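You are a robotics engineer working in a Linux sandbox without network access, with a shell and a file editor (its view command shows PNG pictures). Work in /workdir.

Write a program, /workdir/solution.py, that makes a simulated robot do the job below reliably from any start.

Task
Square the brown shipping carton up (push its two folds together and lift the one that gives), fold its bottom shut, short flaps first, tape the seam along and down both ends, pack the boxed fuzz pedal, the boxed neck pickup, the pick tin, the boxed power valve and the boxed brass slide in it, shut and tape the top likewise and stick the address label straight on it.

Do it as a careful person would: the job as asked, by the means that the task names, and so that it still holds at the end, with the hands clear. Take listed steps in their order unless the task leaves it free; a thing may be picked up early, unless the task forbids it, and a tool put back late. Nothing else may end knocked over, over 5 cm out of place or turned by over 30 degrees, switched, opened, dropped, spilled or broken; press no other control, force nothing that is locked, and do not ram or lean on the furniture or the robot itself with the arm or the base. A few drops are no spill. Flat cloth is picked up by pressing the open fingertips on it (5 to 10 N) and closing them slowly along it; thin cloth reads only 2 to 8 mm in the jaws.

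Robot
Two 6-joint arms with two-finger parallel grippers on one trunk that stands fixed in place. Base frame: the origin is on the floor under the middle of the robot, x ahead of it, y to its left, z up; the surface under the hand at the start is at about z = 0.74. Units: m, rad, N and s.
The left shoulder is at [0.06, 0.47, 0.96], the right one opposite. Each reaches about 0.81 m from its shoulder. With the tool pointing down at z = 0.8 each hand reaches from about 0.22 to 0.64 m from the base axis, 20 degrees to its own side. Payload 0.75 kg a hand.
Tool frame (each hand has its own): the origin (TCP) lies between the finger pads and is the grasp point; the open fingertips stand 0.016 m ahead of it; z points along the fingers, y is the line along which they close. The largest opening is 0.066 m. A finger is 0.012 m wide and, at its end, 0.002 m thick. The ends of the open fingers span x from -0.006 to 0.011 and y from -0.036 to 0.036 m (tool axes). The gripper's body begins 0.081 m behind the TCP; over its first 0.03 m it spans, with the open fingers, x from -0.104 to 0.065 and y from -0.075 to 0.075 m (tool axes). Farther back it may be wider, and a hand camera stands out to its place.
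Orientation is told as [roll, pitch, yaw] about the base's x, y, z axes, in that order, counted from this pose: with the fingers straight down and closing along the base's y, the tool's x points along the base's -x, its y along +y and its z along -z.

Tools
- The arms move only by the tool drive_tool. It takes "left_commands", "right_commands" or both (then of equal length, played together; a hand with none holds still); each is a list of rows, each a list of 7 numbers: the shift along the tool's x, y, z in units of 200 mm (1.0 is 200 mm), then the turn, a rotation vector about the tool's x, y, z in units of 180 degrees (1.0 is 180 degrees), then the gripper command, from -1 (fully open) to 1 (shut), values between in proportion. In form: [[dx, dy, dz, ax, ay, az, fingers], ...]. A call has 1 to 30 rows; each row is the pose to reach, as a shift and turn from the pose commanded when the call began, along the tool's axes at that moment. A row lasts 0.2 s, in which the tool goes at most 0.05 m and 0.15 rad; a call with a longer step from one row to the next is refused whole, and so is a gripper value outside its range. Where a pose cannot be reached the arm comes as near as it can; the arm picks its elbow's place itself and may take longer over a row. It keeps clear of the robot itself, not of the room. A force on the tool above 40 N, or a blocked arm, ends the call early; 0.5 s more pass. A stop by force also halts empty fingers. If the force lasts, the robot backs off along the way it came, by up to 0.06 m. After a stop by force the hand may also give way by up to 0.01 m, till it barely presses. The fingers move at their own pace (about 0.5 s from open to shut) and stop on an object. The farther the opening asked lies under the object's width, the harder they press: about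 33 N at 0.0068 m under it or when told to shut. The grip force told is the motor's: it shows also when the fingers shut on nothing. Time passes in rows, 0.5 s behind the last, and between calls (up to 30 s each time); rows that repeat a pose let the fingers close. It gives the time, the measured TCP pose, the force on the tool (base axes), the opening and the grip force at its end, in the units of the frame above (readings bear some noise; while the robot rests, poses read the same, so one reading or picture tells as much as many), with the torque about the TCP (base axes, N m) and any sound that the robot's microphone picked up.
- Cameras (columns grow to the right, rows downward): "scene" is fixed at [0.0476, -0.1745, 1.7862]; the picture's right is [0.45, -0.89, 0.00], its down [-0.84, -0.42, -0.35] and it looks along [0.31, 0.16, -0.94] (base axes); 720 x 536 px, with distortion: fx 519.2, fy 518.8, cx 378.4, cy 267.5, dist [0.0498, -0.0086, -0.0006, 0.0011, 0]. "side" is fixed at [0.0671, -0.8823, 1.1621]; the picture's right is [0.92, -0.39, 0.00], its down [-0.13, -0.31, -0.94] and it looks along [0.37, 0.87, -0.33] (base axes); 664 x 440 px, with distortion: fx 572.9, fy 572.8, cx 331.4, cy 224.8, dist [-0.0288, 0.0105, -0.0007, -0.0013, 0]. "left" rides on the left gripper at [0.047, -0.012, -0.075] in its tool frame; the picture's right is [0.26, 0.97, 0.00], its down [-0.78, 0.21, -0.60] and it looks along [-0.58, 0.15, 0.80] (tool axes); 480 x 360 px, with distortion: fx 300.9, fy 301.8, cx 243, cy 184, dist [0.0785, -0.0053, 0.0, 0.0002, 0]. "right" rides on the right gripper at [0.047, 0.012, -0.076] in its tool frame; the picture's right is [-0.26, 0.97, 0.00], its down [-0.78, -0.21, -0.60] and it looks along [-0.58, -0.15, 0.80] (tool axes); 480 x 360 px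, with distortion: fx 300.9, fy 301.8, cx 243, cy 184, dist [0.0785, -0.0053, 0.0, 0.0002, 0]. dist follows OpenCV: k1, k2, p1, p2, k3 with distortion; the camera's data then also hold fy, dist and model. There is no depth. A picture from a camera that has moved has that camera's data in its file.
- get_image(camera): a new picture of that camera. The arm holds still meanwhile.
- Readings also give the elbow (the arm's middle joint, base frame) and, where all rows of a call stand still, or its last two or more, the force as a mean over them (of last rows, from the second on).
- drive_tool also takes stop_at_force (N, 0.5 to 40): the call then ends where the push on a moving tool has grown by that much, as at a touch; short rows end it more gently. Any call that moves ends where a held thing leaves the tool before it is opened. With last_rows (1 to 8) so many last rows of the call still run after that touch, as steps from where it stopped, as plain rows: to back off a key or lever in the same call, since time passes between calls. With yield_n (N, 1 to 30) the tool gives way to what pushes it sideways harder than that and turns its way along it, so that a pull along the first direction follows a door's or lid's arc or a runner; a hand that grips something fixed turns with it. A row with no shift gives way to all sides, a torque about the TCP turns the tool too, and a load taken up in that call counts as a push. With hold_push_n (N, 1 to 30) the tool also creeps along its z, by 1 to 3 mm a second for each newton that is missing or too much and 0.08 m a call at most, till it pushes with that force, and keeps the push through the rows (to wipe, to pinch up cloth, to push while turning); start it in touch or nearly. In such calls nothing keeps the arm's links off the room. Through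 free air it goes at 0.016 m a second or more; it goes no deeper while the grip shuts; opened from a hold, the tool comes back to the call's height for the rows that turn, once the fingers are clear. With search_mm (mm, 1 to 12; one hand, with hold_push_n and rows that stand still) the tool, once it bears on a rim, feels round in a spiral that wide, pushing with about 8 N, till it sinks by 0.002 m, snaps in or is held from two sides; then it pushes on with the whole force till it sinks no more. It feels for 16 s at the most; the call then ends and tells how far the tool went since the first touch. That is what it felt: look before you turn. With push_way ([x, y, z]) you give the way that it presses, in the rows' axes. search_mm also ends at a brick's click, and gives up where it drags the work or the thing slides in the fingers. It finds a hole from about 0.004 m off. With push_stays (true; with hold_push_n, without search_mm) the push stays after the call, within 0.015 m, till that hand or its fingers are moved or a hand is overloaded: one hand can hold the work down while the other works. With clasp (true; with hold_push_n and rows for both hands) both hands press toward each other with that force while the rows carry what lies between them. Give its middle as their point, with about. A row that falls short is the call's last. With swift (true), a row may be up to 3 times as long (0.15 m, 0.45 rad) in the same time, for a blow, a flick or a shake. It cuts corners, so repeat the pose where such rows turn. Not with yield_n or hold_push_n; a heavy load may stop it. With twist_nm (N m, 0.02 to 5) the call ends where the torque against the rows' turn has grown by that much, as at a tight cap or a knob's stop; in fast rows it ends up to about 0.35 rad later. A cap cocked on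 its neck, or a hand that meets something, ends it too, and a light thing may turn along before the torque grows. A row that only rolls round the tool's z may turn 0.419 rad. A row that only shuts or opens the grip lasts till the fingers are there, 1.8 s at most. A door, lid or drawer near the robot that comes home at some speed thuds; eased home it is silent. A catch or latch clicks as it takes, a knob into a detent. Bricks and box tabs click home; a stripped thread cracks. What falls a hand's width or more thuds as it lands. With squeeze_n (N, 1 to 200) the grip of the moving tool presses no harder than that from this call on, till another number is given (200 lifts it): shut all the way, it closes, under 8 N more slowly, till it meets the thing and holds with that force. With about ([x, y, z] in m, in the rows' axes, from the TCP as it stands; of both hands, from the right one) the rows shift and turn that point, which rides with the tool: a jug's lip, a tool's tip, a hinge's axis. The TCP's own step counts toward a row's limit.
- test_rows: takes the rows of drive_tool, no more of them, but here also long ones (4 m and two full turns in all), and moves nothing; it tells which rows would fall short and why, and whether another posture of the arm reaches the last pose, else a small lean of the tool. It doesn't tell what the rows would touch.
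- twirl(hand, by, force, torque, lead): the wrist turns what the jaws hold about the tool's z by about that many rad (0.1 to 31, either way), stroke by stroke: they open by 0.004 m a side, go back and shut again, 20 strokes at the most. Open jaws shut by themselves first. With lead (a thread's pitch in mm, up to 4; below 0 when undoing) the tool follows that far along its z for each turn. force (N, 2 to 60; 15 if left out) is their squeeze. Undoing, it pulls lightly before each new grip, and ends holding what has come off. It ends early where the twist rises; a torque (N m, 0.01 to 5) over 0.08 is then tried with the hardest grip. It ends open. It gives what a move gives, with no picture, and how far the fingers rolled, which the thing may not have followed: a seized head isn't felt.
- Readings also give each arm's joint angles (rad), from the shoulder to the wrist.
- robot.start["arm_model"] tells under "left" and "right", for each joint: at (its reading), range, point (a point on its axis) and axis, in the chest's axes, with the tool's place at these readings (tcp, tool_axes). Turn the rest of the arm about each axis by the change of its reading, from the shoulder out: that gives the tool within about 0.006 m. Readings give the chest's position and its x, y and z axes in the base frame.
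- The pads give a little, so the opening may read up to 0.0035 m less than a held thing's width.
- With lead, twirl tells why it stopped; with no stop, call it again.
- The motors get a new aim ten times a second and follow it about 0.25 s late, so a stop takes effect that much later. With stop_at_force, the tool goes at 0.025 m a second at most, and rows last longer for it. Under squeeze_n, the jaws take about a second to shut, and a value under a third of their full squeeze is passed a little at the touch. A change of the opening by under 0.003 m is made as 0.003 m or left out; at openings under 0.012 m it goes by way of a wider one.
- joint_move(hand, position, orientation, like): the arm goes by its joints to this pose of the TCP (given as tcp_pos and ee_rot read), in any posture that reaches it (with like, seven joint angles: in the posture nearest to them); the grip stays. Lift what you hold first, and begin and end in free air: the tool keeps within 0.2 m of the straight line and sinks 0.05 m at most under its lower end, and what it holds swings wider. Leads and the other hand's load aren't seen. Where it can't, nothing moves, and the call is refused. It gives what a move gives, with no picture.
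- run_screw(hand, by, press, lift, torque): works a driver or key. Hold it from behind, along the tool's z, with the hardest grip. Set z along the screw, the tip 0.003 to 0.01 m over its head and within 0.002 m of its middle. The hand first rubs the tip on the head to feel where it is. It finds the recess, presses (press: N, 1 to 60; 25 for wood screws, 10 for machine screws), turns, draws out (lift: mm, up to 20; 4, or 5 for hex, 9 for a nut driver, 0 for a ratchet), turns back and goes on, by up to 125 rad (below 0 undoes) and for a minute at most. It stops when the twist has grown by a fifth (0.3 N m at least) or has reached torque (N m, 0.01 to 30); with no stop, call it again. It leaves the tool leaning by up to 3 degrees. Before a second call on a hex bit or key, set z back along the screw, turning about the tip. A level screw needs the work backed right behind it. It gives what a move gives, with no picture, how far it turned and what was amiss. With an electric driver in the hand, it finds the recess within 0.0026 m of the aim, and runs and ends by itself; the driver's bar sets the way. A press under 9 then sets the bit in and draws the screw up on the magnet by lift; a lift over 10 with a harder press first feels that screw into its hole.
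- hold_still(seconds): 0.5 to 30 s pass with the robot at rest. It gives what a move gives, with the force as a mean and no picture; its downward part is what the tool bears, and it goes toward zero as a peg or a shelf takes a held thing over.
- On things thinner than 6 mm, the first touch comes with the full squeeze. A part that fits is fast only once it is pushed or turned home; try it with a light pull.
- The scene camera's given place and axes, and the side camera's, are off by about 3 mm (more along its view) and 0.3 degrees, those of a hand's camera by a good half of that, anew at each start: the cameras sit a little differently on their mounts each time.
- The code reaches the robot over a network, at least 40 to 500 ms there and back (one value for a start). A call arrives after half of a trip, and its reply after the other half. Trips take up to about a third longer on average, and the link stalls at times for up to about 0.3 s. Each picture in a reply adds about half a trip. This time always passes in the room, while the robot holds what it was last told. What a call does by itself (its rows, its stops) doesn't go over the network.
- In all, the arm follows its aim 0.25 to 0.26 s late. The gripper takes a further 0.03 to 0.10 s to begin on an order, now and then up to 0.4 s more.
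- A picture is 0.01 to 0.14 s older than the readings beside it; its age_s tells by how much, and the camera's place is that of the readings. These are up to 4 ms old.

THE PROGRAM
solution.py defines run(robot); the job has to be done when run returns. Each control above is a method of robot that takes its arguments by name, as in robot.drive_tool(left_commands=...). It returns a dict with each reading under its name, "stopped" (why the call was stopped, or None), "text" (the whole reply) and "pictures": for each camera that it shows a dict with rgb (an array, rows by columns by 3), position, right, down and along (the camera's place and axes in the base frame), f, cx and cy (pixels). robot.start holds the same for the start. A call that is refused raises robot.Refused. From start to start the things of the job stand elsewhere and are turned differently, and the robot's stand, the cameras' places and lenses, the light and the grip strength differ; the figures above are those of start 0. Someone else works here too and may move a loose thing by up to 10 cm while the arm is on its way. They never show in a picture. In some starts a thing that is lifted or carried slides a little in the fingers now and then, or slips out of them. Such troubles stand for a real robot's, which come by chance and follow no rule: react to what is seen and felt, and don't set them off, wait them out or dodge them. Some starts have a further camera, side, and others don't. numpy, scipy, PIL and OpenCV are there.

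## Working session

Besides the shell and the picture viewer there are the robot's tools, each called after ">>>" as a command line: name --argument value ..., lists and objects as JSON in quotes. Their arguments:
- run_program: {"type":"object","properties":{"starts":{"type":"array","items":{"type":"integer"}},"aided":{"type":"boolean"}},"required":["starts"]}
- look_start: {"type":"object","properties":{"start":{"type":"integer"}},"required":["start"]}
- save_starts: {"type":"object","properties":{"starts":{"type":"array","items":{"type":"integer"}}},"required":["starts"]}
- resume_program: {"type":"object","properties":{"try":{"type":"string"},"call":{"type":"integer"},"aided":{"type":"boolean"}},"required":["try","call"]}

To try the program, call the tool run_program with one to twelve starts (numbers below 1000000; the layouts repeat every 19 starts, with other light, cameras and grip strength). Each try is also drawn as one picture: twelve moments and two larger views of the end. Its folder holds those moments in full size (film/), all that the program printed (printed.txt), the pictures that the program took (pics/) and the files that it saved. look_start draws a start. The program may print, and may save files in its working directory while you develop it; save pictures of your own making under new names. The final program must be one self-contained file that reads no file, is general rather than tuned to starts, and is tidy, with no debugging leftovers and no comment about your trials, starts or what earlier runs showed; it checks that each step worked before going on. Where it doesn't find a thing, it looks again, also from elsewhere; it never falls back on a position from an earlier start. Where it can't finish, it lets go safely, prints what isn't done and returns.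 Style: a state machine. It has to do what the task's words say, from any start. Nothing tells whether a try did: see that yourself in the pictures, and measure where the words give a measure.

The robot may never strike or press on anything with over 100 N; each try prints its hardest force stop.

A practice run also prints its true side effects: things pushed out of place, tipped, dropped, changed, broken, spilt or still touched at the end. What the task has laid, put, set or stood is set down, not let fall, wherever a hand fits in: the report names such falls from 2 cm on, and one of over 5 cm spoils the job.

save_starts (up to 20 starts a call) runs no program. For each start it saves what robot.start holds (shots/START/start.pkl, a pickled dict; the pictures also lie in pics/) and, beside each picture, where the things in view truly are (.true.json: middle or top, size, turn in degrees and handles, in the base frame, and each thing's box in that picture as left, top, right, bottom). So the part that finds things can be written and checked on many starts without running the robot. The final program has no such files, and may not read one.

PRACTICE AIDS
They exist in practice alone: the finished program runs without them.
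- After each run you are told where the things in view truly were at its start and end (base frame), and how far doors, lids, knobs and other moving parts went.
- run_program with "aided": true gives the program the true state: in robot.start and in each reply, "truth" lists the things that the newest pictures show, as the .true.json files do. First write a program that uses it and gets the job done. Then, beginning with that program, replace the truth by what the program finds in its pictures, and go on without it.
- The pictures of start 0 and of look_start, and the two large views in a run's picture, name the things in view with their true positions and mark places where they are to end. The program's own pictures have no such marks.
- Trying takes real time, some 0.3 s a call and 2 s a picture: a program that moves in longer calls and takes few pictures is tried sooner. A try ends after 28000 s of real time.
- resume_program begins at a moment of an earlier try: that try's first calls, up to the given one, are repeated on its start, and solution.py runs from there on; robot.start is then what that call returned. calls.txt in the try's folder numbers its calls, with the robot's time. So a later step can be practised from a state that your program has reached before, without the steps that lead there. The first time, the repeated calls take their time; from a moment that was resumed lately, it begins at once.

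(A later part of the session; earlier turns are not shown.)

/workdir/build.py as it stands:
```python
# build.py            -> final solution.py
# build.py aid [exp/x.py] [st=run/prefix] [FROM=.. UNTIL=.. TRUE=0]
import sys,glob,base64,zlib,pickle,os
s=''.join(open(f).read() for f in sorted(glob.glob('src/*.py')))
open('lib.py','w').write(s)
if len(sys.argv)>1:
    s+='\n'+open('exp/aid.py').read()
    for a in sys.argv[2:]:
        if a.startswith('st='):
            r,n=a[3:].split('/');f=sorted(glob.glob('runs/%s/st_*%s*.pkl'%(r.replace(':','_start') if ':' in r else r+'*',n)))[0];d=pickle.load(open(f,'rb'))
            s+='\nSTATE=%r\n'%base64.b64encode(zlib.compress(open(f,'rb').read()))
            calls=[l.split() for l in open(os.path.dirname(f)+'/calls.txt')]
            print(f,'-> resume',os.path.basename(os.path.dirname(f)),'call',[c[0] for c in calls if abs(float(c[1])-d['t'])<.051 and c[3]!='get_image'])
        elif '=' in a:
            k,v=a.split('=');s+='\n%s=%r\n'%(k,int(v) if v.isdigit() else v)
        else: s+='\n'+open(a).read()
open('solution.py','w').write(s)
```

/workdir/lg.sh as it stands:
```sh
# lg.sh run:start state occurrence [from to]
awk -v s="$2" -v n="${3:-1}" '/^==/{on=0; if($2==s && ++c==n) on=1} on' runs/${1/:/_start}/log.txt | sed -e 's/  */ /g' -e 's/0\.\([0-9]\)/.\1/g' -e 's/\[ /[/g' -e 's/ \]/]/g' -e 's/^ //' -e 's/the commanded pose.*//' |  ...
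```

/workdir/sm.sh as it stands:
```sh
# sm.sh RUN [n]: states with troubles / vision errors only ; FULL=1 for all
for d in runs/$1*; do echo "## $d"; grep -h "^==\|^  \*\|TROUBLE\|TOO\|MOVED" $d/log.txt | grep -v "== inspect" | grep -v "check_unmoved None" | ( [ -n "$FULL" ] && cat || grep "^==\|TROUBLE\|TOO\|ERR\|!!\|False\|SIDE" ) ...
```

```bash
cd /workdir && export OMP_NUM_THREADS=1; cat rl.sh; bash lg.sh 107:59 tape 2 | grep -n "lay\|TROUB" | tail -22;  bash lg.sh 107:55 tape 1 | tail -12; bash lg.sh 107:60 tape 1 | tail -10; python3 build.py aid st=107:59/02070_tape VERB=roller UNTIL="return_gun recover"
```

```text
grep "^   R\|TROUBLE\|heldgun" runs/${1/:/_start}/log.txt | sed -e 's/  */ /g' -e 's/\. / /g' -e 's/\.\]/]/g' -e 's/\[ /[/g' -e 's/ R //' -e 's/ roller//' -e 's/ est//' -e 's/ miss//'
69:314 lay:1190 | r[.363 .013 1.12] e[0 -2 0] F[4 4 2] g.0218 
70:315 lay:1190 | r[.377 .023 1.12] e[-3 0 0] F[-4 -3 2] g.0218 
71:316 lay:1190 | r[.364 .007 1.12] e[-1 -1 0] F[3 4 2] g.0218 rip 
72:317 lay:1190 | r[.341 .02 1.119] e[0 -2 0] F[4 3 1] g.0218 
73:318 lay:1190 | r[.315 .031 1.118] e[0 -2 0] F[4 3 1] g.0218 rip 
74:319 lay:1190 | r[.288 .042 1.116] e[-1 -2 0] F[3 4 2] g.0218 rip 
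75:320 lay:1190 | r[.263 .053 1.113] e[0 -2 -1] F[0 -2 4] g.0218 rip 
80:325 lay:1190 | r[.173 .119 1.02] e[10 -1 -4] F[-2 7 -6] g.0235 
81:326 lay:1190 | r[.173 .119 1.021] e[11 -2 -3] F[-2 3 -6] g.0253 
82:327 lay:1190 | r[.168 .12 1.019] e[8 -2 -5] F[-4 3 -8] g.0272 
83:328 lay:1190 | r[.159 .122 1.02] e[1 0 -4] F[-4 4 -8] g.0279 
84:329 lay:1190 | r[.158 .122 1.019] e[0 0 -4] F[-4 3 -8] g.0282 
85:330 lay:1190 | r[.154 .118 1.015] e[-3 2 -2] F[-4 8 -5] g.0282 
86:331 lay:1190 | r[.16 .129 1.03] e[-4 0 1] F[-6 -4 -2] g.0282 
87:332 lay:1190 | r[.151 .113 1.028] e[-6 3 8] F[-5 9 -2] g.0282 
88:333 lay:1190 | r[.158 .121 1.014] e[-5 1 0] F[-7 -3 -3] g.0282 
89:334 lay:1190 | r[.162 .121 1.007] e[-4 1 1] F[-6 3 -1] g.0282 
90:335 lay:1190 | r[.161 .116 1.] e[-4 2 2] F[-6 4 -1] g.0282 
91:336 lay:1190 | r[.166 .126 1.008] e[-5 0 -2] F[-8 -4 -4] g.0282 
92:337 lay:1190 | r[.158 .11 1.001] e[-5 2 -1] F[-6 10 -6] g.0284 
93:338 lay:1190 | r[.161 .119 .995] e[-6 1 0] F[-8 -4 -3] g.0284 
94:TROUBLE tape does not take [('tape', 1682), ('lay', 1197)]
223 tape:1665 | r[.547 -.016 1.056] e[0 1 0] F[-5 -4 -3] g.0217 
224 lay:1190 | r[.514 -.007 1.058] e[-1 1 0] F[10 2 -5] g.0224 rip 
225 lay:1190 | r[.506 -.004 1.076] e[0 0 -3] F[10 2 -7] g.0228 rip 
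226 lay:1190 | r[.5 -.001 1.092] e[0 -1 -4] F[4 -2 -8] g.0236 rip 
227 tape:1668 | r[.496 .007 1.132] e[-2 1 -3] F[0 0 -8] g.0217 
228 line_up:1159 | r[.456 .028 1.135] e[-4 3 0] F[6 5 -4] g.0217 
229 line_up:1159 | r[.461 .024 1.136] e[0 -1 0] F[2 1 -6] g.0217 
*roller q .30 .38
231 lay:1190 | r[.457 .016 1.121] e[1 -2 6] F[3 4 4] g.0217 rip 
232 lay:1190 | r[.452 .016 1.121] e[14 -11 -1] F[8 2 0] g.0217 
TROUBLE roller is caught [('tape', 1671), ('lay', 1190)]
@ backB=90 backW=93 frontB=90 leftB=90 leftW=87 rightB=90 | [.347, -.016, .861] -27.0 90
177 lay:1190 | r[.503 -.042 1.094] e[4 -2 -5] F[7 -2 -7] g.0224 rip 
178 tape:1668 | r[.494 -.03 1.134] e[0 0 -2] F[1 0 -8] g.0218 
179 line_up:1159 | r[.462 -.012 1.137] e[-1 2 -1] F[6 4 -5] g.0218 
180 line_up:1159 | r[.463 -.015 1.136] e[1 0 -2] F[5 5 -4] g.0218 
181 line_up:1159 | r[.463 -.016 1.138] e[0 -1 0] F[4 4 -7] g.0218 
*roller q .29 .43
183 lay:1190 | r[.458 -.027 1.117] e[2 -3 -1] F[4 3 0] g.0218 rip 
184 lay:1190 | r[.45 -.028 1.117] e[12 -12 0] F[9 2 0] g.0218 
TROUBLE roller is caught [('tape', 1671), ('lay', 1190)]
@ backB=90 backW=93 frontB=90 leftB=90 leftW=87 rightB=90 | [.352, -.059, .861] -26.0 90
runs/107_start59/st_02070_tape.pkl -> resume 107_start59 call ['138']
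```

>>> resume_program --try "107_start59" --call 138 --aided true

```text
start 59: the program ran to its end; ended at 304 s after 101 calls; force stops 0; side effects: mo gun is still touched; picture: runs/108_start59/film.png
truly, at the start (base frame, m): brown shipping carton middle [0.337, -0.022, 0.742], turned -77.0 degrees; boxed fuzz pedal middle [0.465, 0.257, 0.768], turned -88.0 degrees; brown shipping carton inside top [0.294, -0.033, 0.813], turned -77.0 degrees; boxed neck pickup middle [0.382, 0.262, 0.759], turned -93.0 degrees; pick tin middle [0.3, 0.272, 0.754], turned -85.0 degrees; boxed power valve middle [0.445, 0.159, 0.762], turned 1.0 degrees; boxed brass slide middle [0.315, 0.17, 0.759], turned -4.0 degrees; address label middle [0.312, -0.5, 0.815], turned -90.0 degrees; order tray middle [0.38, 0.222, 0.746], turned -90.0 degrees; brown shipping carton back wall middle [0.369, -0.158, 0.751], turned to 178.0 degrees (shut 90.0, open 0.0); brown shipping carton left top flap middle [0.41, 0.026, 0.748], turned to 0.0 degrees (shut 90.0, open 0.0); brown shipping carton left wall middle [0.33, 0.007, 0.748], turned to 2.0 degrees (shut 90.0, open 0.0); brown shipping carton back bottom flap middle [0.285, -0.178, 0.751], turned to 0.0 degrees (shut 90.0, open 0.0); brown shipping carton front bottom flap middle [0.253, -0.042, 0.742], turned to 0.0 degrees (shut 90.0, open 0.0); brown shipping carton left bottom flap middle [0.25, -0.012, 0.748], turned to 0.0 degrees (shut 90.0, open 0.0); brown shipping carton back top flap middle [0.453, -0.138, 0.751], turned to 0.0 degrees (shut 90.0, open 0.0)
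truly, at the end (base frame, m): brown shipping carton middle [0.351, -0.098, 0.861], turned -23.0 degrees; boxed fuzz pedal middle [0.465, 0.257, 0.768], turned -88.0 degrees; brown shipping carton inside top [0.379, -0.032, 0.906], turned -23.0 degrees; boxed neck pickup middle [0.382, 0.262, 0.759], turned -93.0 degrees; pick tin middle [0.3, 0.272, 0.754], turned -85.0 degrees; boxed power valve middle [0.445, 0.159, 0.762], turned 1.0 degrees; boxed brass slide middle [0.315, 0.17, 0.759], turned -4.0 degrees; address label middle [0.312, -0.5, 0.815], turned -90.0 degrees; red tape gun middle [0.193, 0.041, 1.139], turned -3.0 degrees; brown shipping carton back bottom flap middle [0.4, -0.002, 0.912], turned to 90.3 degrees (shut 90.0, open 0.0); brown shipping carton back wall middle [0.414, 0.031, 0.861], turned to 92.7 degrees (shut 90.0, open 0.0); brown shipping carton left bottom flap middle [0.321, -0.009, 0.908], turned to 89.9 degrees (shut 90.0, open 0.0); brown shipping carton right bottom flap middle [0.444, -0.058, 0.908], turned to 89.9 degrees (shut 90.0, open 0.0); brown shipping carton front bottom flap middle [0.365, -0.065, 0.912], turned to 90.3 degrees (shut 90.0, open 0.0); brown shipping carton left wall middle [0.289, 0.007, 0.861], turned to 87.3 degrees (shut 90.0, open 0.0); order tray middle [0.38, 0.222, 0.746], turned -90.0 degrees
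truly, parts that move: brown shipping carton back wall turns from 90 (shut) to 0 (open) degrees: 178 at the start, 45 to 178 on the way, 92.7 at the end; brown shipping carton left top flap turns from 90 (shut) to 0 (open) degrees: 0 at the start, 0 to 0 on the way, -0 at the end; brown shipping carton left wall turns from 90 (shut) to 0 (open) degrees: 2 at the start, 2 to 135 on the way, 87.3 at the end; brown shipping carton back bottom flap turns from 90 (shut) to 0 (open) degrees: 0 at the start, -1.4 to 90.3 on the way, 90.3 at the end; brown shipping carton front bottom flap turns from 90 (shut) to 0 (open) degrees: 0 at the start, -1.5 to 90.3 on the way, 90.3 at the end; brown shipping carton left bottom flap turns from 90 (shut) to 0 (open) degrees: 0 at the start, 0 to 97.8 on the way, 89.9 at the end; brown shipping carton back top flap turns from 90 (shut) to 0 (open) degrees: 0 at the start, -1.3 to 4.2 on the way, 0.5 at the end; brown shipping carton front top flap turns from 90 (shut) to 0 (open) degrees: 0 at the start, -0.6 to 9.9 on the way, 1.1 at the end
```

```bash
cd /workdir && export OMP_NUM_THREADS=1 && bash rl.sh 108:59; python3 build.py aid st=107:60/_tape.pkl VERB=roller UNTIL="return_gun recover"; ls runs/107_start60/st_*tape*
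```

```text
[-85 38] f0.0 [0 0 0] a0 [0 -6] [7 -78 34] p86 g22.1 
[-85 34] f0.0 [0 0 -7] a-45 [-1 -1] [-41 -80 34] p86 g22.1 
[-85 14] f3.0 [0 0 -7] a-45 [0 -1] [-43 -77 15] p86 g22.1 
[-135 28] f0.0 [-1 0 -7] a-45 [-0 1] [-41 -128 31] p90 g21.9 
[-135 -43] f0.0 [-1 0 -7] a0 [1 1] [6 -128 -39] p92 g22.1 
[-115 -42] f5.5 [-1 0 -7] a-6 [15 -1] [6 -113 -45] p86 g23.1 
[-115 -42] f5.5 [-1 2 -7] a-6 [12 -1] [4 -112 -45] p86 g24.0 rip
[-115 -23] f5.5 [-1 2 -7] a-6 [11 -4] [4 -111 -30] p84 g24.8 rip
[-115 -5] f5.5 [-1 3 -7] a-6 [9 -4] [0 -112 -12] p83 g25.8 rip
[-124 34] f0.0 [-1 1 -7] a0 [1 -2] [11 -117 26] p80 g21.8 
[-92 34] f0.0 [-1 0 -7] a0 [1 -0] [12 -88 29] p75 g21.8 
[-91 14] f6.0 [-1 0 -19] a0 [-0 7] [0 -86 15] p76 g21.8 rip
[-71 14] f6.0 [6 -2 -19] a0 [-2 0] [-3 -70 15] p75 g21.8 rip
[-50 14] f6.0 [6 -2 -19] a0 [-3 -0] [-4 -50 15] p75 g21.8 rip
[-30 14] f6.0 [6 -2 -19] a0 [-3 -0] [-4 -30 15] p75 g21.8 rip
[-10 14] f6.0 [6 -2 -19] a0 [-3 0] [-3 -10 15] p75 g21.8 rip
[10 14] f6.0 [6 -2 -19] a0 [-2 -0] [-5 12 15] p75 g21.8 rip
[30 14] f6.0 [6 -2 -19] a0 [-2 0] [-6 32 14] p72 g21.8 rip
[50 14] f6.0 [6 -2 -19] a0 [-2 -1] [-5 52 14] p70 g21.8 rip
[71 14] f6.0 [6 -2 -19] a0 [-3 0] [-5 69 15] p67 g21.8 rip
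[91 14] f6.0 [6 -2 -19] a0 [-2 -0] [-3 91 14] p64 g21.8 rip
[130 26] f0.0 [6 -2 -19] a0 [-1 3] [-5 131 29] p39 g21.8 
[128 -9] f0.0 [6 -2 -19] a0 [-3 3] [7 126 -4] p30 g21.8 
[115 -9] f5.5 [6 -2 -19] a-6 [-15 3] [3 123 -28] p39 g23.8 
[115 -9] f5.5 [7 -1 -19] a-6 [-15 3] [4 121 -28] p38 g25.8 rip
[115 -30] f5.5 [9 0 -19] a-6 [-9 6] [3 121 -38] p37 g27.4 
[115 -30] f5.5 [10 1 -19] a-6 [-5 3] [5 119 -33] p34 g28.2 
[115 -30] f5.5 [11 2 -19] a-6 [-4 2] [7 116 -28] p32 g28.2 
[115 -30] f5.5 [8 -1 -19] a-6 [-1 3] [7 117 -29] p31 g28.2 
[115 -49] f5.5 [7 -1 -19] a-6 [0 7] [10 116 -43] p32 g28.2 rip
[150 100] f0.0 [7 -1 -19] a0 [-2 -1] [5 208 76] p72 g26.9 snap
[150 100] f0.0 [7 -1 -19] a0 [-2 -1] [2 208 77] p72 g26.7 
runs/107_start60/st_01950_turn_to_tape.pkl
runs/107_start60/st_02177_tape.pkl
runs/107_start60/st_03058_tape.pkl
runs/107_start60/st_04598_check_tape.pkl
runs/107_start60/st_07826_turn_to_tape.pkl
runs/107_start60/st_08058_tape.pkl
runs/107_start60/st_09528_check_tape.pkl
runs/107_start60/st_09528_turn_to_tape.pklTraceback (most recent call last):
  File "/workdir/build.py", line 10, in <module>
    r,n=a[3:].split('/');f=sorted(glob.glob('runs/%s/st_*%s*.pkl'%(r.replace(':','_start') if ':' in r else r+'*',n)))[0];d=pickle.load(open(f,'rb'))
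                           ~~~~~~~~~~~~~~~~~~~~~~~~~~~~~~~~~~~~~~~~~~~~~~~~~~~~~~~~~~~~~~~~~~~~~~~~~~~~~~~~~~~~~~~~~~~^^^
IndexError: list index out of range
```

```bash
cd /workdir && export OMP_NUM_THREADS=1 && bash lg.sh 107:59 tape 2 | sed -n '42,82p' | cut -c1-80; cat tp2.py; ls runs/107_start59/see_*carton.pkl | tail -9
```

```text
287 lay:1190 | r[.532 -.073 1.06] e[4 -2 -4] F[11 1 -7] g.0287 
288 lay:1190 | r[.534 -.076 1.061] e[5 -4 -4] F[3 -4 -7] g.0294 rip 
289 lay:1190 | r[.536 -.077 1.078] e[8 -8 -5] F[7 -3 -9] g.0294 rip 
290 lay:1190 | r[.531 -.074 1.096] e[8 -7 -5] F[6 -2 -9] g.0294 
291 lay:1190 | r[.522 -.074 1.115] e[2 -3 6] F[11 1 1] g.0287 rip 
292 tape:1668 | r[.513 -.051 1.133] e[2 0 -3] F[1 0 -7] g.0231 snap 
293 line_up:1159 | r[.467 -.031 1.132] e[1 1 -2] F[6 3 -5] g.0231 
294 line_up:1159 | r[.468 -.032 1.134] e[2 -1 -1] F[5 4 -6] g.0231 
295 line_up:1159 | r[.467 -.031 1.136] e[0 0 1] F[5 5 -5] g.0231 
*roller q .18 .52
297 lay:1190 | r[.468 -.025 1.121] e[-1 -1 6] F[-1 -1 6] g.0230 
298 lay:1190 | r[.468 -.024 1.121] e[-1 0 1] F[0 0 -2] g.0230 
299 lay:1190 | r[.46 -.028 1.121] e[0 -1 0] F[5 4 2] g.0228 
300 lay:1190 | r[.474 -.018 1.121] e[-2 1 0] F[-5 -3 3] g.0228 
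301 lay:1190 | r[.46 -.034 1.121] e[-1 0 1] F[4 4 2] g.0226 rip 
302 lay:1190 | r[.446 -.025 1.12] e[0 -2 -1] F[5 3 0] g.0218 
303 lay:1190 | r[.427 -.018 1.12] e[1 -3 0] F[5 3 1] g.0218 rip 
304 lay:1190 | r[.408 -.009 1.12] e[0 -2 0] F[4 3 1] g.0218 rip 
305 lay:1190 | r[.39 -.001 1.12] e[1 -2 0] F[5 2 1] g.0218 rip 
306 tape:1673 | l[.296 .005 .948] e[0 -1 2] F[2 -6 -1] g.0405 
307 tape:1674 | l[.398 .055 .956] e[-1 0 0] F[-6 3 0] g.0405 
308 tape:1676 | l[.386 .026 .931] e[-2 -2 1] F[-5 5 0] g.0405 
309 tape:1677 | l[.388 .028 .929] e[1 0 -1] F[6 -5 0] g.0405 
310 tape:1677 | l[.386 .029 .93] e[-2 1 -1] F[0 -1 -2] g.0405 
311 tape:1677 | l[.389 .028 .933] e[2 0 2] F[0 1 -2] g.0405 
312 tape:1678 | l[.386 .029 .909] e[-1 1 -6] F[-1 1 12] g.0401 
313 lay:1190 | r[.373 .016 1.12] e[0 -1 0] F[-1 -4 1] g.0218 
314 lay:1190 | r[.363 .013 1.12] e[0 -2 0] F[4 4 2] g.0218 
315 lay:1190 | r[.377 .023 1.12] e[-3 0 0] F[-4 -3 2] g.0218 
316 lay:1190 | r[.364 .007 1.12] e[-1 -1 0] F[3 4 2] g.0218 rip 
317 lay:1190 | r[.341 .02 1.119] e[0 -2 0] F[4 3 1] g.0218 
318 lay:1190 | r[.315 .031 1.118] e[0 -2 0] F[4 3 1] g.0218 rip 
319 lay:1190 | r[.288 .042 1.116] e[-1 -2 0] F[3 4 2] g.0218 rip 
320 lay:1190 | r[.263 .053 1.113] e[0 -2 -1] F[0 -2 4] g.0218 rip 
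321 tape:1680 | r[.158 .106 1.086] e[-5 -1 0] F[1 -5 -4] g.0218 
322 tape:1681 | r[.151 .129 1.023] e[-2 -2 0] F[1 -6 -5] g.0218 
323 tape:1681 | r[.152 .13 1.021] e[-1 -1 -2] F[-1 -5 -3] g.0218 
324 tape:1681 | r[.153 .132 1.024] e[0 1 1] F[-1 -4 -2] g.0218 
325 lay:1190 | r[.173 .119 1.02] e[10 -1 -4] F[-2 7 -6] g.0235 
326 lay:1190 | r[.173 .119 1.021] e[11 -2 -3] F[-2 3 -6] g.0253 
327 lay:1190 | r[.168 .12 1.019] e[8 -2 -5] F[-4 3 -8] g.0272 
# tp.py RUN[:START]... : unrolled tape picture (far wall, top, near wall) after each return_gun
from vis import *
ims=[];fs=[]
for r in sys.argv[1:]:
    for dd in sorted(glob.glob('runs/'+(r.replace(':','_start') if ':' in r else r+'*'))):
        al=sorted(glob.glob(dd+'/see_*_carton.pkl'));tt=lambda f:int(os.path.basename(f).split('_')[1])
        for s in sorted(glob.glob(dd+'/st_*_turn_back.pkl')):
            fs+=[f for f in al if tt(f)>tt(s)][:1]
for f in fs:
    d=see(f);d['guess']=d['guess'][0]
    try: C=truec(d)
    except Exception: C=guessc(d)
    parts=[];h=.0009;xs=np.arange(-.045,.045,h)
    for n,pts in ((-Y,[(-.104,z) for z in np.arange(-.07,.002,h)]),(Z,[(y,.002) for y in np.arange(-.104,.104,h)]),(Y,[(.104,z) for z in np.arange(.002,-.07,-h)])):
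        P=apply(C.pose,np.array([[(x,y,z) for y,z in pts] for x in xs]));c=P.mean((0,1))
        v=max(d['views'],key=lambda v:unit(v.pose[:3,3]-c)@C.pose[:3,:3]@n)
        im=v.sample(P);im=np.clip(im*(130/max(20,im.mean())),0,255).astype(np.uint8)
        parts+=[im,np.full((len(xs),2,3),255,np.uint8)]
    im=np.ascontiguousarray(np.vstack([np.hstack(parts),np.zeros((3,sum(p.shape[1] for p in parts),3),np.uint8)]));cv2.putText(im,f.split('start')[1][:12]+C.stance,(90,12),0,.4,(255,255,255),1);ims.append(im)
sheet(ims,3)
runs/107_start59/see_01848_carton.pkl
runs/107_start59/see_02070_carton.pkl
runs/107_start59/see_03379_carton.pkl
runs/107_start59/see_03608_carton.pkl
runs/107_start59/see_05082_carton.pkl
runs/107_start59/see_05199_carton.pkl
runs/107_start59/see_05314_carton.pkl
runs/107_start59/see_05430_carton.pkl
runs/107_start59/see_05548_carton.pkl
```

```bash
cd /workdir && export OMP_NUM_THREADS=1 && python3 build.py && sed -e 's/^for f in fs:/fs=["runs\/107_start59\/see_03379_carton.pkl","runs\/107_start59\/see_03608_carton.pkl","runs\/107_start59\/see_05082_carton.pkl"]\nfor f in fs:/' -e 's/sheet(ims,3)/sheet([cv2.resize(i,None,fx=1.6,fy=1.6) for i in ims],1)/' tp2.py > /tmp/tp3.py && cp /tmp/tp3.py tp3.py && python3 tp3.py && bash lg.sh 107:59 tape 2 | sed -n '34,42p' | cut -c1-80
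```

```text
279 tape:1664 | r[.533 -.11 1.127] e[2 -2 0] F[-6 -2 -4] g.0219 
280 tape:1665 | r[.555 -.068 1.054] e[0 1 -1] F[-5 -3 -4] g.0219 
281 lay:1190 | r[.521 -.058 1.056] e[-2 5 -2] F[9 2 -6] g.0231 
282 lay:1190 | r[.523 -.059 1.056] e[-2 4 -1] F[-2 -4 -4] g.0241 
283 lay:1190 | r[.524 -.06 1.056] e[-1 3 -2] F[9 0 -6] g.0253 
284 lay:1190 | r[.528 -.063 1.057] e[0 2 -1] F[-2 -4 -4] g.0264 
285 lay:1190 | r[.53 -.064 1.057] e[1 1 -1] F[0 -4 -3] g.0274 
286 lay:1190 | r[.533 -.066 1.057] e[3 -1 0] F[0 -4 -4] g.0281 
287 lay:1190 | r[.532 -.073 1.06] e[4 -2 -4] F[11 1 -7] g.0287 
```

View /workdir/v/a.png

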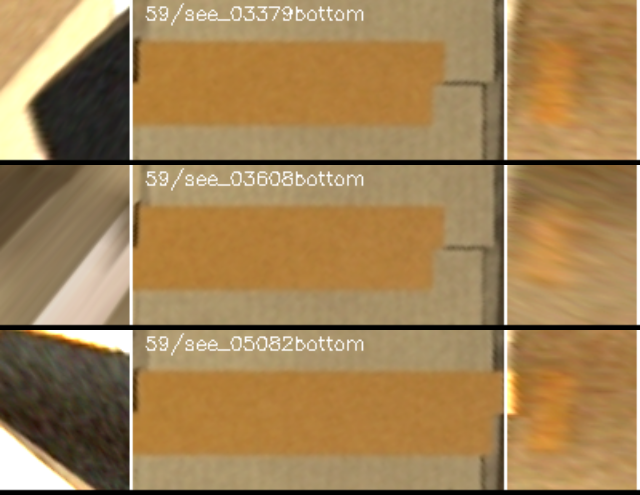

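```bash
cd /workdir && export OMP_NUM_THREADS=1 && grep -h "\*carton" runs/107_start59/log.txt | tail -7; bash lg.sh 107:56 lay_down 1; bash lg.sh 107:56 inspect 8 | tail -2;  FULL=1 bash sm.sh 107_start56 | cut -c1-1500; python3 build.py aid st=107:60/02177_tape VERB=roller UNTIL="return_gun recover"
```

```text
  *carton bottom [ 0.451 -0.03 ] 86 r87 [90 90 90] q 0.47
  *carton bottom [ 0.383 -0.032] 67 r87 [90 90 90] q 0.50
  *carton bottom [ 0.448 -0.021] 90 r88 [90 90 90] q 0.48
  *carton bottom [ 0.451 -0.022] 90 r88 [90 90 90] q 0.45
  *carton bottom [ 0.451 -0.021] 90 r88 [90 90 90] q 0.45
  *carton bottom [ 0.451 -0.021] 90 r88 [90 90 90] q 0.45
  *carton bottom [ 0.451 -0.021] 90 r88 [90 90 90] q 0.46
== 359.8
245 tip_over:1457 | l[.538 .267 1.121] e[-1 -1 -1] F[1 -1 2] g.0660 | r[.507 -.113 1.112] e[2 1 -2] F[-5 -2 -1] g.0660 
246 tip_over:1457 | l[.405 .253 1.061] e[0 0 0] F[1 -1 1] g.0660 | r[.444 -.136 1.061] e[2 1 0] F[-5 0 0] g.0660 
247 tip_over:1459 | l[.409 .208 .962] e[0 0 1] F[1 1 1] g.0660 | r[.436 -.09 .96] e[-1 1 -1] F[-2 0 2] g.0660 
*check_unmoved q .41 .41
249 tip_over:1461 | l[.412 .184 .864] e[1 -1 3] F[-2 1 2] g.0660 | r[.436 -.068 .862] e[0 1 1] F[-4 -3 1] g.0660 
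250 tip_over:1462 | l[.412 .184 .861] e[1 -1 0] F[2 0 2] g.0660 | r[.436 -.068 .859] e[0 1 -2] F[4 2 -3] g.0660 
251 tip_over:1462 | l[.41 .185 .862] e[-1 0 1] F[0 -1 -1] g.0660 | r[.435 -.069 .861] e[-1 0 0] F[-1 1 -3] g.0660 
252 tip_over:1462 | l[.412 .185 .86] e[1 0 -1] F[-3 0 1] g.0660 
253 tip_over:1463 | l[.414 .163 .86] e[1 0 -1] F[-6 5 4] g.0660 | r[.435 -.046 .863] e[2 1 2] F[-4 -6 3] g.0660 
254 tip_over:1464 | l[.414 .162 .86] e[0 -1 -1] F[-4 9 2] g.0660 | r[.436 -.045 .863] e[3 2 2] F[-3 -10 3] g.0660 
255 tip_over:1466 | l[.413 .162 .86] e[0 -2 -1] F[0 6 1] g.0660 | r[.435 -.046 .863] e[4 1 2] F[9 -4 -2] g.0660 
256 tip_over:1467 | l[.381 .159 .868] e[2 0 0] F[1 6 1] g.0660 | r[.376 -.05 .871] e[-1 2 3] F[2 -6 2] g.0660 
257 tip_over:1468 | l[.382 .159 .856] e[2 0 5] F[-4 9 6] g.0657 | r[.379 -.051 .857] e[2 2 6] F[-5 -11 5] g.0657 
258 tip_over:1469 | l[.382 .178 .852] e[2 0 -1] F[3 -2 -4] g.0660 | r[.379 -.073 .854] e[2 0 1] F[2 2 -4] g.0660 
259 tip_over:1470 | l[.379 .247 1.032] e[0 -1 -1] F[0 -1 -3] g.0660 | r[.376 -.144 1.034] e[-1 -2 1] F[0 0 -2] g.0660 
228 look_at_carton:1257 | l[.36 .305 1.091] e[-1 0 2] F[4 -1 2] g.0660 | r[.335 -.198 1.087] e[-1 -1 -4] F[3 3 0] g.0660 
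*carton [.382 .052] 67 r87 [90 90 90] q .47
## runs/107_start56
 survey@0: *station [.421 .428] [.433 -.151] q .59 .51: tube [.403 .114] 0 r2  q .52 centre@4: tube [.353 .119] 0 r2  q .53 centre@55: tube [.341 .12] -2 r2  q .53 square@69: tube [.334 .101] -1 r77  q .54 stand_up@112: bottom [.375 .055] -1 r90 [1 -1 0] q .52 fold@146: bottom [.377 .049] 2 r89 [46 53 88] q .56 turn_to_tape@20: bottom [.383 .052] 67 r87 [46 53 88] q .61 tape@222: *gun [.431 -.153 .77] 4 q .53 .53: *roller 5 q .34 .49: *roller 11 q .34 .46 return_gun@314: bottom [.382 .052] 67 r87 [90 90 90] q .47 turn_back@338: bottom [.384 .054] 5 r89 [90 90 90] q .45 check_tape@359: *tape_on True q lay_down@359: top [.366 .06] -1 r94 [0 1 0] q .54 true_up@393: top [.335 .06] 0 r94 [2 0 0] q .53 spread@417: top [.336 .057] 0 r93 [-29 -33 0] q .56 take_good@438: *good pickup [.423 .465 .77] e[-9 3 -4 1] q .54: *good_close_by pickup [.424 .467 .773] e[-8 5 -1 0] q .57 stow_good@458: top [.324 .051] -7 r93 [-28 -34 0] q .55 take_good@476: *good slide [.355 .372 .774] e[-10 2 0 1] q .56: *good_close_by slide [.358 .373 .774] e[-7 3 0 1] q .56 stow_good@494: top [.317 .049] -10 r93 [-28 -34 0] q .55 take_good@515: *good pedal [.505 .461 .791] e[-10 4 -1 0] q .57: *good_close_by pedal [.507 .46 .79] e[-8 3 -2 0] q .57 stow_good@531: top [.328 .048] -11 r92 [-29 -33 0] q .53 take_good@548: *good valve [.486 .363 .779] e[-9 4 -1 1] q .63: *good_close_by valve [.489 .363 .781] e[-6 4 1 0] q .63 stow_good@565: top [.328 .048] -11 r92 [-28 -34 0] q .53 take_good@582: *good tin [.338 .4
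runs/107_start60/st_02177_tape.pkl -> resume 107_start60 call ['142']
```

```bash
cd /workdir && for s in 54 55 57 58 60 61; do bash lg.sh 107:$s lay_down 1 | tail -4 | head -2; done | cut -c1-130; for s in 54 55 56 57 58 60 61; do echo -n "$s: "; grep -h "\*carton top" runs/107_start$s/log.txt | head -7 | sed -e 's/.*top *//' -e 's/ r[0-9].*//' -e 's/0\.//g' -e 's/  */ /g' | paste -sd' '; done; ls runs/107_start56/film runs/107_start56/pics | head -30 | paste -sd' '
```

```text
249 tip_over:1467 | l[.379 .104 .868] e[-2 -2 0] F[0 6 0] g.0659 | r[.38 -.106 .872] e[2 0 4] F[1 -5 2] g.0659 
250 tip_over:1468 | l[.378 .103 .852] e[-3 -3 1] F[-4 9 4] g.0659 | r[.381 -.106 .855] e[3 -1 4] F[-2 -8 4] g.0659 
353 tip_over:1467 | l[.38 .15 .867] e[0 -3 -1] F[2 6 1] g.0657 | r[.381 -.058 .871] e[4 1 3] F[1 -6 1] g.0657 
354 tip_over:1468 | l[.378 .15 .852] e[-2 -3 1] F[-3 7 4] g.0657 | r[.38 -.058 .854] e[3 1 3] F[-2 -10 4] g.0657 
243 tip_over:1467 | l[.38 .103 .873] e[0 -2 5] F[0 8 5] g.0655 | r[.383 -.108 .871] e[4 -2 3] F[1 -8 2] g.0659 
244 tip_over:1468 | l[.381 .103 .86] e[1 -3 9] F[-6 10 8] g.0647 | r[.385 -.109 .86] e[7 -3 9] F[-4 -13 10] g.0651 
263 tip_over:1467 | l[.377 .105 .868] e[-3 -1 0] F[1 5 1] g.0659 | r[.377 -.104 .873] e[0 1 5] F[2 -5 2] g.0659 
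264 tip_over:1468 | l[.377 .104 .852] e[-3 -2 1] F[-3 7 4] g.0659 | r[.379 -.105 .855] e[2 0 4] F[-2 -8 4] g.0659 
313 tip_over:1467 | l[.379 .102 .869] e[-3 -4 1] F[1 4 0] g.0658 | r[.38 -.105 .873] e[3 1 5] F[2 -4 3] g.0660 
314 tip_over:1468 | l[.379 .102 .853] e[-3 -4 2] F[-4 6 3] g.0658 | r[.382 -.105 .856] e[5 1 5] F[0 -5 2] g.0660 
258 tip_over:1467 | l[.413 .104 .87] e[-2 -2 2] F[1 7 1] g.0660 | r[.414 -.106 .873] e[2 -1 5] F[1 -6 2] g.0660 
259 tip_over:1468 | l[.412 .103 .854] e[-3 -3 3] F[-4 10 4] g.0660 | r[.414 -.107 .855] e[2 -1 4] F[-2 -9 4] g.0660 
54: [338 063] 1 [339 06 ] 1 [336 058] 0 [335 058] -1 [344 059] -2 [344 059] -3 [348 059] -3
55: [337 061] 0 [338 058] -1 [334 055] -4 [33 054] -5 [339 053] -6 [339 054] -7 [345 053] -7
56: [366 06 ] -1 [335 06 ] 0 [336 057] 0 [324 051] -7 [317 049] -10 [328 048] -11 [328 048] -11
57: [339 066] 0 [34 063] 1 [332 059] -3 [329 057] -5 [338 057] -6 [338 058] -6 [341 058] -7
58: [33 019] -2 [33 016] -3 [328 014] -4 [326 013] -5 [333 013] -6 [332 014] -7 [333 014] -7
60: [337 062] -1 [337 058] -2 [336 057] -2 [335 056] -2 [342 057] -3 [343 057] -3 [347 057] -3
61: [368 062] -4 [369 059] -4 [36 056] -8 [354 054] -10 [363 053] -11 [363 054] -11 [366 054] -12
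runs/107_start56/film: 00_0s.png 01_75s.png 02_146s.png 03_270s.png 04_393s.png 05_465s.png 06_601s.png 07_674s.png 08_747s.png 09_831s.png 10_874s.png 11_923s.png  runs/107_start56/pics: 000_left.json 000_left.png 000_right.json 000_right.png 000_scene.json 000_scene.png 000_side.json 000_side.png 003_scene.json 003_scene.png 005_left.json 005_left.png 006_right.json 006_right.png 008_left.json
```

>>> resume_program --try "107_start60" --call 142 --aided true

```text
start 60: the program ran to its end; ended at 316 s after 91 calls; force stops 0; side effects: mo gun is still touched; picture: runs/109_start60/film.png
truly, at the start (base frame, m): brown shipping carton middle [0.372, 0.082, 0.742], turned -81.0 degrees; boxed fuzz pedal middle [0.515, 0.357, 0.768], turned -88.0 degrees; brown shipping carton inside top [0.328, 0.075, 0.813], turned -81.0 degrees; boxed neck pickup middle [0.432, 0.362, 0.759], turned -93.0 degrees; pick tin middle [0.35, 0.372, 0.754], turned -85.0 degrees; boxed power valve middle [0.495, 0.259, 0.762], turned 1.0 degrees; boxed brass slide middle [0.365, 0.27, 0.759], turned -4.0 degrees; address label middle [0.362, -0.4, 0.815], turned -90.0 degrees; brown shipping carton back bottom flap middle [0.307, -0.069, 0.751], turned to 0.0 degrees (shut 90.0, open 0.0); brown shipping carton front bottom flap middle [0.286, 0.069, 0.742], turned to 0.0 degrees (shut 90.0, open 0.0); brown shipping carton left bottom flap middle [0.286, 0.1, 0.748], turned to 0.0 degrees (shut 90.0, open 0.0); brown shipping carton right bottom flap middle [0.315, -0.098, 0.744], turned to -0.0 degrees (shut 90.0, open 0.0); brown shipping carton back wall middle [0.392, -0.056, 0.751], turned to 178.0 degrees (shut 90.0, open 0.0); brown shipping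 carton left wall middle [0.367, 0.112, 0.748], turned to 2.0 degrees (shut 90.0, open 0.0); order tray middle [0.43, 0.322, 0.746], turned -90.0 degrees; brown shipping carton back top flap middle [0.478, -0.044, 0.751], turned to 0.0 degrees (shut 90.0, open 0.0)
truly, at the end (base frame, m): brown shipping carton middle [0.355, -0.06, 0.861], turned -24.0 degrees; boxed fuzz pedal middle [0.515, 0.357, 0.768], turned -88.0 degrees; brown shipping carton inside top [0.384, 0.005, 0.906], turned -24.0 degrees; boxed neck pickup middle [0.432, 0.362, 0.759], turned -93.0 degrees; pick tin middle [0.35, 0.372, 0.754], turned -85.0 degrees; boxed power valve middle [0.495, 0.259, 0.762], turned 1.0 degrees; boxed brass slide middle [0.365, 0.27, 0.759], turned -4.0 degrees; address label middle [0.362, -0.4, 0.815], turned -90.0 degrees; red tape gun middle [0.215, 0.069, 1.149], turned -17.0 degrees; brown shipping carton back bottom flap middle [0.405, 0.036, 0.912], turned to 90.3 degrees (shut 90.0, open 0.0); brown shipping carton back wall middle [0.419, 0.068, 0.861], turned to 92.8 degrees (shut 90.0, open 0.0); brown shipping carton left bottom flap middle [0.326, 0.03, 0.908], turned to 90.0 degrees (shut 90.0, open 0.0); brown shipping carton right bottom flap middle [0.448, -0.022, 0.908], turned to 90.0 degrees (shut 90.0, open 0.0); brown shipping carton front bottom flap middle [0.369, -0.028, 0.912], turned to 90.3 degrees (shut 90.0, open 0.0); order tray middle [0.43, 0.322, 0.746], turned -90.0 degrees; brown shipping carton left wall middle [0.294, 0.046, 0.861], turned to 87.2 degrees (shut 90.0, open 0.0)
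truly, parts that move: brown shipping carton back bottom flap turns from 90 (shut) to 0 (open) degrees: 0 at the start, 0 to 90.3 on the way, 90.3 at the end; brown shipping carton front bottom flap turns from 90 (shut) to 0 (open) degrees: 0 at the start, 0 to 90.3 on the way, 90.3 at the end; brown shipping carton left bottom flap turns from 90 (shut) to 0 (open) degrees: 0 at the start, 0 to 101.2 on the way, 90 at the end; brown shipping carton right bottom flap turns from 90 (shut) to 0 (open) degrees: -0 at the start, -0 to 101.3 on the way, 90 at the end; brown shipping carton back wall turns from 90 (shut) to 0 (open) degrees: 178 at the start, 45 to 178 on the way, 92.8 at the end; brown shipping carton left wall turns from 90 (shut) to 0 (open) degrees: 2 at the start, 2 to 135 on the way, 87.2 at the end; brown shipping carton back top flap turns from 90 (shut) to 0 (open) degrees: 0 at the start, -1.8 to 2.5 on the way, 0.1 at the end; brown shipping carton left top flap turns from 90 (shut) to 0 (open) degrees: 0 at the start, 0 to 0 on the way, -0 at the end
```

```bash
cd /workdir && export OMP_NUM_THREADS=1 && bash rl.sh 109:60; grep "\*roller" runs/109_start60/log.txt; for s in 54 55 56 57 58 60 61; do for n in 1 2 3; do bash lg.sh 107:$s tape $n | awk '/\*roller/{c++} c==2&&/lay/&&k++<3{sub(/.*\] e/,"e");sub(/ F\[[^]]*\]/,"");printf "%s| ",$0}END{if(k)print ""}' | sed "s/^/$s.$n /"; done; done
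```

```text
[-85 38] f0.0 [0 0 0] a0 [-2 -2] [13 -89 37] p86 g21.8 
[-85 34] f0.0 [0 0 -7] a-45 [-1 -3] [-35 -88 31] p86 g21.8 
[-85 14] f3.0 [0 0 -7] a-45 [-2 1] [-34 -89 14] p86 g21.8 
[-135 28] f0.0 [1 -0 -7] a-45 [-2 -1] [-37 -139 30] p90 g21.8 
[-135 -43] f0.0 [1 -0 -7] a0 [-0 -2] [7 -136 -42] p93 g21.8 
[-115 -42] f5.5 [1 -0 -7] a-6 [7 -2] [5 -115 -45] p90 g21.9 rip
[-115 -23] f5.5 [1 7 -7] a-6 [6 -4] [6 -116 -28] p86 g22.3 rip
[-115 -5] f5.5 [1 9 -7] a-6 [3 -5] [6 -118 -11] p83 g22.4 rip
[-124 34] f0.0 [1 11 -7] a0 [0 -3] [14 -119 29] p79 g21.8 
[-92 34] f0.0 [1 -0 -7] a0 [2 -2] [15 -95 31] p76 g21.8 
[-91 14] f6.0 [1 -0 -16] a0 [-3 0] [5 -100 14] p75 g21.8 rip
[-71 14] f6.0 [1 -0 -16] a0 [-11 1] [4 -79 15] p75 g21.8 
[-50 14] f6.0 [3 -0 -16] a0 [-5 0] [3 -59 15] p75 g21.8 rip, rip
[-30 14] f6.0 [3 -1 -16] a0 [-4 -0] [5 -40 15] p75 g21.8 rip
[-10 14] f6.0 [3 -1 -16] a0 [-6 -0] [4 -20 15] p75 g21.8 rip
[10 14] f6.0 [3 -0 -16] a0 [-4 0] [3 2 14] p74 g21.8 rip
[30 14] f6.0 [3 -1 -16] a0 [-4 -0] [3 24 14] p72 g21.8 rip
[50 14] f6.0 [3 -1 -16] a0 [-5 0] [3 43 14] p69 g21.8 rip
[71 14] f6.0 [3 -1 -16] a0 [-6 -0] [4 60 15] p66 g21.8 rip
[91 14] f6.0 [3 -1 -16] a0 [-4 0] [3 82 14] p64 g21.8 rip
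[130 26] f0.0 [3 -1 -16] a0 [-1 3] [5 127 29] p39 g21.8 
[128 -9] f0.0 [3 -1 -16] a0 [-2 4] [16 124 -4] p30 g21.8 
[115 -9] f5.5 [3 -1 -16] a-6 [-2 2] [10 116 -11] p32 g21.8 rip
[115 -30] f5.5 [2 -2 -16] a-6 [-3 7] [7 115 -29] p34 g21.9 rip
[115 -49] f5.5 [-1 -3 -16] a-6 [-4 6] [4 113 -52] p36 g22.4 rip
[150 100] f0.0 [-1 -3 -16] a0 [-4 -3] [-1 153 89] p59 g22.3 snap
[150 100] f0.0 [-1 -3 -16] a0 [-4 -2] [-0 153 90] p59 g22.3 
  *roller 7 q 0.28 0.51
  *roller 9 q 0.31 0.46
54.1 e[1 -2 4] g.0216 rip | e[1 -2 1] g.0216 | e[0 -1 0] g.0216 rip | 
54.2 e[2 -1 3] g.0216 rip | e[2 -3 0] g.0216 rip | e[2 -3 0] g.0216 rip | 
55.1 e[1 -2 6] g.0217 rip | e[14 -11 -1] g.0217 | TROUBLE roller is caught [('tape', 1671), ('lay', 1190)]| 
55.2 e[2 2 3] g.0217 rip | e[5 0 -1] g.0217 rip | e[5 -1 0] g.0217 rip | 
55.3 e[0 0 3] g.0217 rip | e[4 -3 0] g.0217 rip | e[4 -3 0] g.0217 rip | 
56.1 e[1 0 4] g.0216 rip | e[2 -1 0] g.0216 rip | e[0 -1 0] g.0216 rip | 
56.2 e[-1 0 4] g.0216 rip | e[1 -2 0] g.0216 rip | e[2 -1 0] g.0216 rip | 
57.1 e[-1 -1 4] g.0218 rip | e[2 -3 0] g.0218 rip | e[2 -4 0] g.0218 rip | 
57.2 e[-1 1 6] g.0218 rip | e[1 -1 0] g.0218 rip | e[1 0 0] g.0218 rip | 
58.1 e[-2 0 6] g.0217 rip | e[1 -2 0] g.0217 rip | e[1 -2 0] g.0217 rip | 
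58.2 e[1 0 6] g.0217 rip | e[1 -1 -1] g.0217 rip | e[0 -1 0] g.0217 rip | 
60.1 e[2 -3 -1] g.0218 rip | e[12 -12 0] g.0218 | TROUBLE roller is caught [('tape', 1671), ('lay', 1190)]| 
60.2 e[-1 0 3] g.0218 rip | e[1 -1 0] g.0218 rip | e[2 -1 0] g.0218 rip | 
60.3 e[-1 0 2] g.0218 rip | e[3 -3 0] g.0218 | e[3 -3 0] g.0218 rip | 
61.1 e[-1 -1 4] g.0216 rip | e[3 -3 0] g.0216 rip | e[3 -3 0] g.0216 rip | 
61.2 e[-2 2 5] g.0216 rip | e[0 -1 -1] g.0216 rip | e[0 -1 0] g.0216 rip | 
```

```bash
cd /workdir && export OMP_NUM_THREADS=1
python3 build.py aid st=107:56/03598_lay_down VERB=tip_over UNTIL="inspect recover"
```

```text
runs/107_start56/st_03598_lay_down.pkl -> resume 107_start56 call ['241']
```

>>> resume_program --try "107_start56" --call 241 --aided true

```text
start 56: the program ran to its end; ended at 387 s after 33 calls; force stops 0; side effects: none; picture: runs/110_start56/film.png
truly, at the start (base frame, m): brown shipping carton middle [0.41, 0.18, 0.742], turned -90.0 degrees; boxed fuzz pedal middle [0.515, 0.457, 0.768], turned -88.0 degrees; brown shipping carton inside top [0.365, 0.18, 0.813], turned -90.0 degrees; boxed neck pickup middle [0.432, 0.462, 0.759], turned -93.0 degrees; pick tin middle [0.35, 0.472, 0.754], turned -85.0 degrees; boxed power valve middle [0.495, 0.359, 0.762], turned 1.0 degrees; boxed brass slide middle [0.365, 0.37, 0.759], turned -4.0 degrees; address label middle [0.362, -0.3, 0.815], turned -90.0 degrees; brown shipping carton back bottom flap middle [0.324, 0.04, 0.751], turned to 0.0 degrees (shut 90.0, open 0.0); brown shipping carton back wall middle [0.41, 0.04, 0.751], turned to 178.0 degrees (shut 90.0, open 0.0); brown shipping carton front bottom flap middle [0.324, 0.18, 0.742], turned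 to 0.0 degrees (shut 90.0, open 0.0); brown shipping carton left bottom flap middle [0.328, 0.21, 0.748], turned to 0.0 degrees (shut 90.0, open 0.0); brown shipping carton back top flap middle [0.496, 0.04, 0.751], turned to 0.0 degrees (shut 90.0, open 0.0); brown shipping carton left wall middle [0.41, 0.21, 0.748], turned to 2.0 degrees (shut 90.0, open 0.0); red tape gun middle [0.44, -0.155, 0.769], turned 5.0 degrees; brown shipping carton front top flap middle [0.496, 0.18, 0.742], turned to 0.0 degrees (shut 90.0, open 0.0)
truly, at the end (base frame, m): brown shipping carton middle [0.386, 0.056, 0.742], turned -90.0 degrees; boxed fuzz pedal middle [0.515, 0.457, 0.768], turned -88.0 degrees; brown shipping carton inside top [0.342, 0.055, 0.813], turned -90.0 degrees; boxed neck pickup middle [0.432, 0.462, 0.759], turned -93.0 degrees; pick tin middle [0.35, 0.472, 0.754], turned -85.0 degrees; boxed power valve middle [0.495, 0.359, 0.762], turned 1.0 degrees; boxed brass slide middle [0.365, 0.37, 0.759], turned -4.0 degrees; address label middle [0.362, -0.3, 0.815], turned -90.0 degrees; brown shipping carton left wall middle [0.385, 0.154, 0.814], turned to 87.2 degrees (shut 90.0, open 0.0); brown shipping carton right wall middle [0.387, -0.049, 0.814], turned to 87.2 degrees (shut 90.0, open 0.0); brown shipping carton back wall middle [0.386, 0.049, 0.885], turned to 92.8 degrees (shut 90.0, open 0.0); brown shipping carton left top flap middle [0.468, 0.155, 0.814], turned to 0.0 degrees (shut 90.0, open 0.0); brown shipping carton right top flap middle [0.469, -0.049, 0.813], turned to -0.0 degrees (shut 90.0, open 0.0); brown shipping carton left bottom flap middle [0.339, 0.118, 0.812], turned to 89.9 degrees (shut 90.0, open 0.0); brown shipping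 carton back top flap middle [0.472, 0.05, 0.885], turned to 0.4 degrees (shut 90.0, open 0.0); red tape gun middle [0.437, -0.153, 0.769], turned 2.0 degrees
truly, parts that move: brown shipping carton back bottom flap turns from 90 (shut) to 0 (open) degrees: 0 at the start, 0 to 90.6 on the way, 90.3 at the end; brown shipping carton back wall turns from 90 (shut) to 0 (open) degrees: 178 at the start, 45 to 178 on the way, 92.8 at the end; brown shipping carton front bottom flap turns from 90 (shut) to 0 (open) degrees: 0 at the start, 0 to 90.3 on the way, 90.3 at the end; brown shipping carton left bottom flap turns from 90 (shut) to 0 (open) degrees: 0 at the start, 0 to 104.9 on the way, 89.9 at the end; brown shipping carton back top flap turns from 90 (shut) to 0 (open) degrees: 0 at the start, -1.8 to 4.8 on the way, 0.4 at the end; brown shipping carton left wall turns from 90 (shut) to 0 (open) degrees: 2 at the start, 2 to 135 on the way, 87.2 at the end; brown shipping carton front top flap turns from 90 (shut) to 0 (open) degrees: 0 at the start, 0 to 5.4 on the way, 1.1 at the end; brown shipping carton left top flap turns from 90 (shut) to 0 (open) degrees: 0 at the start, 0 to 0 on the way, 0 at the end
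```

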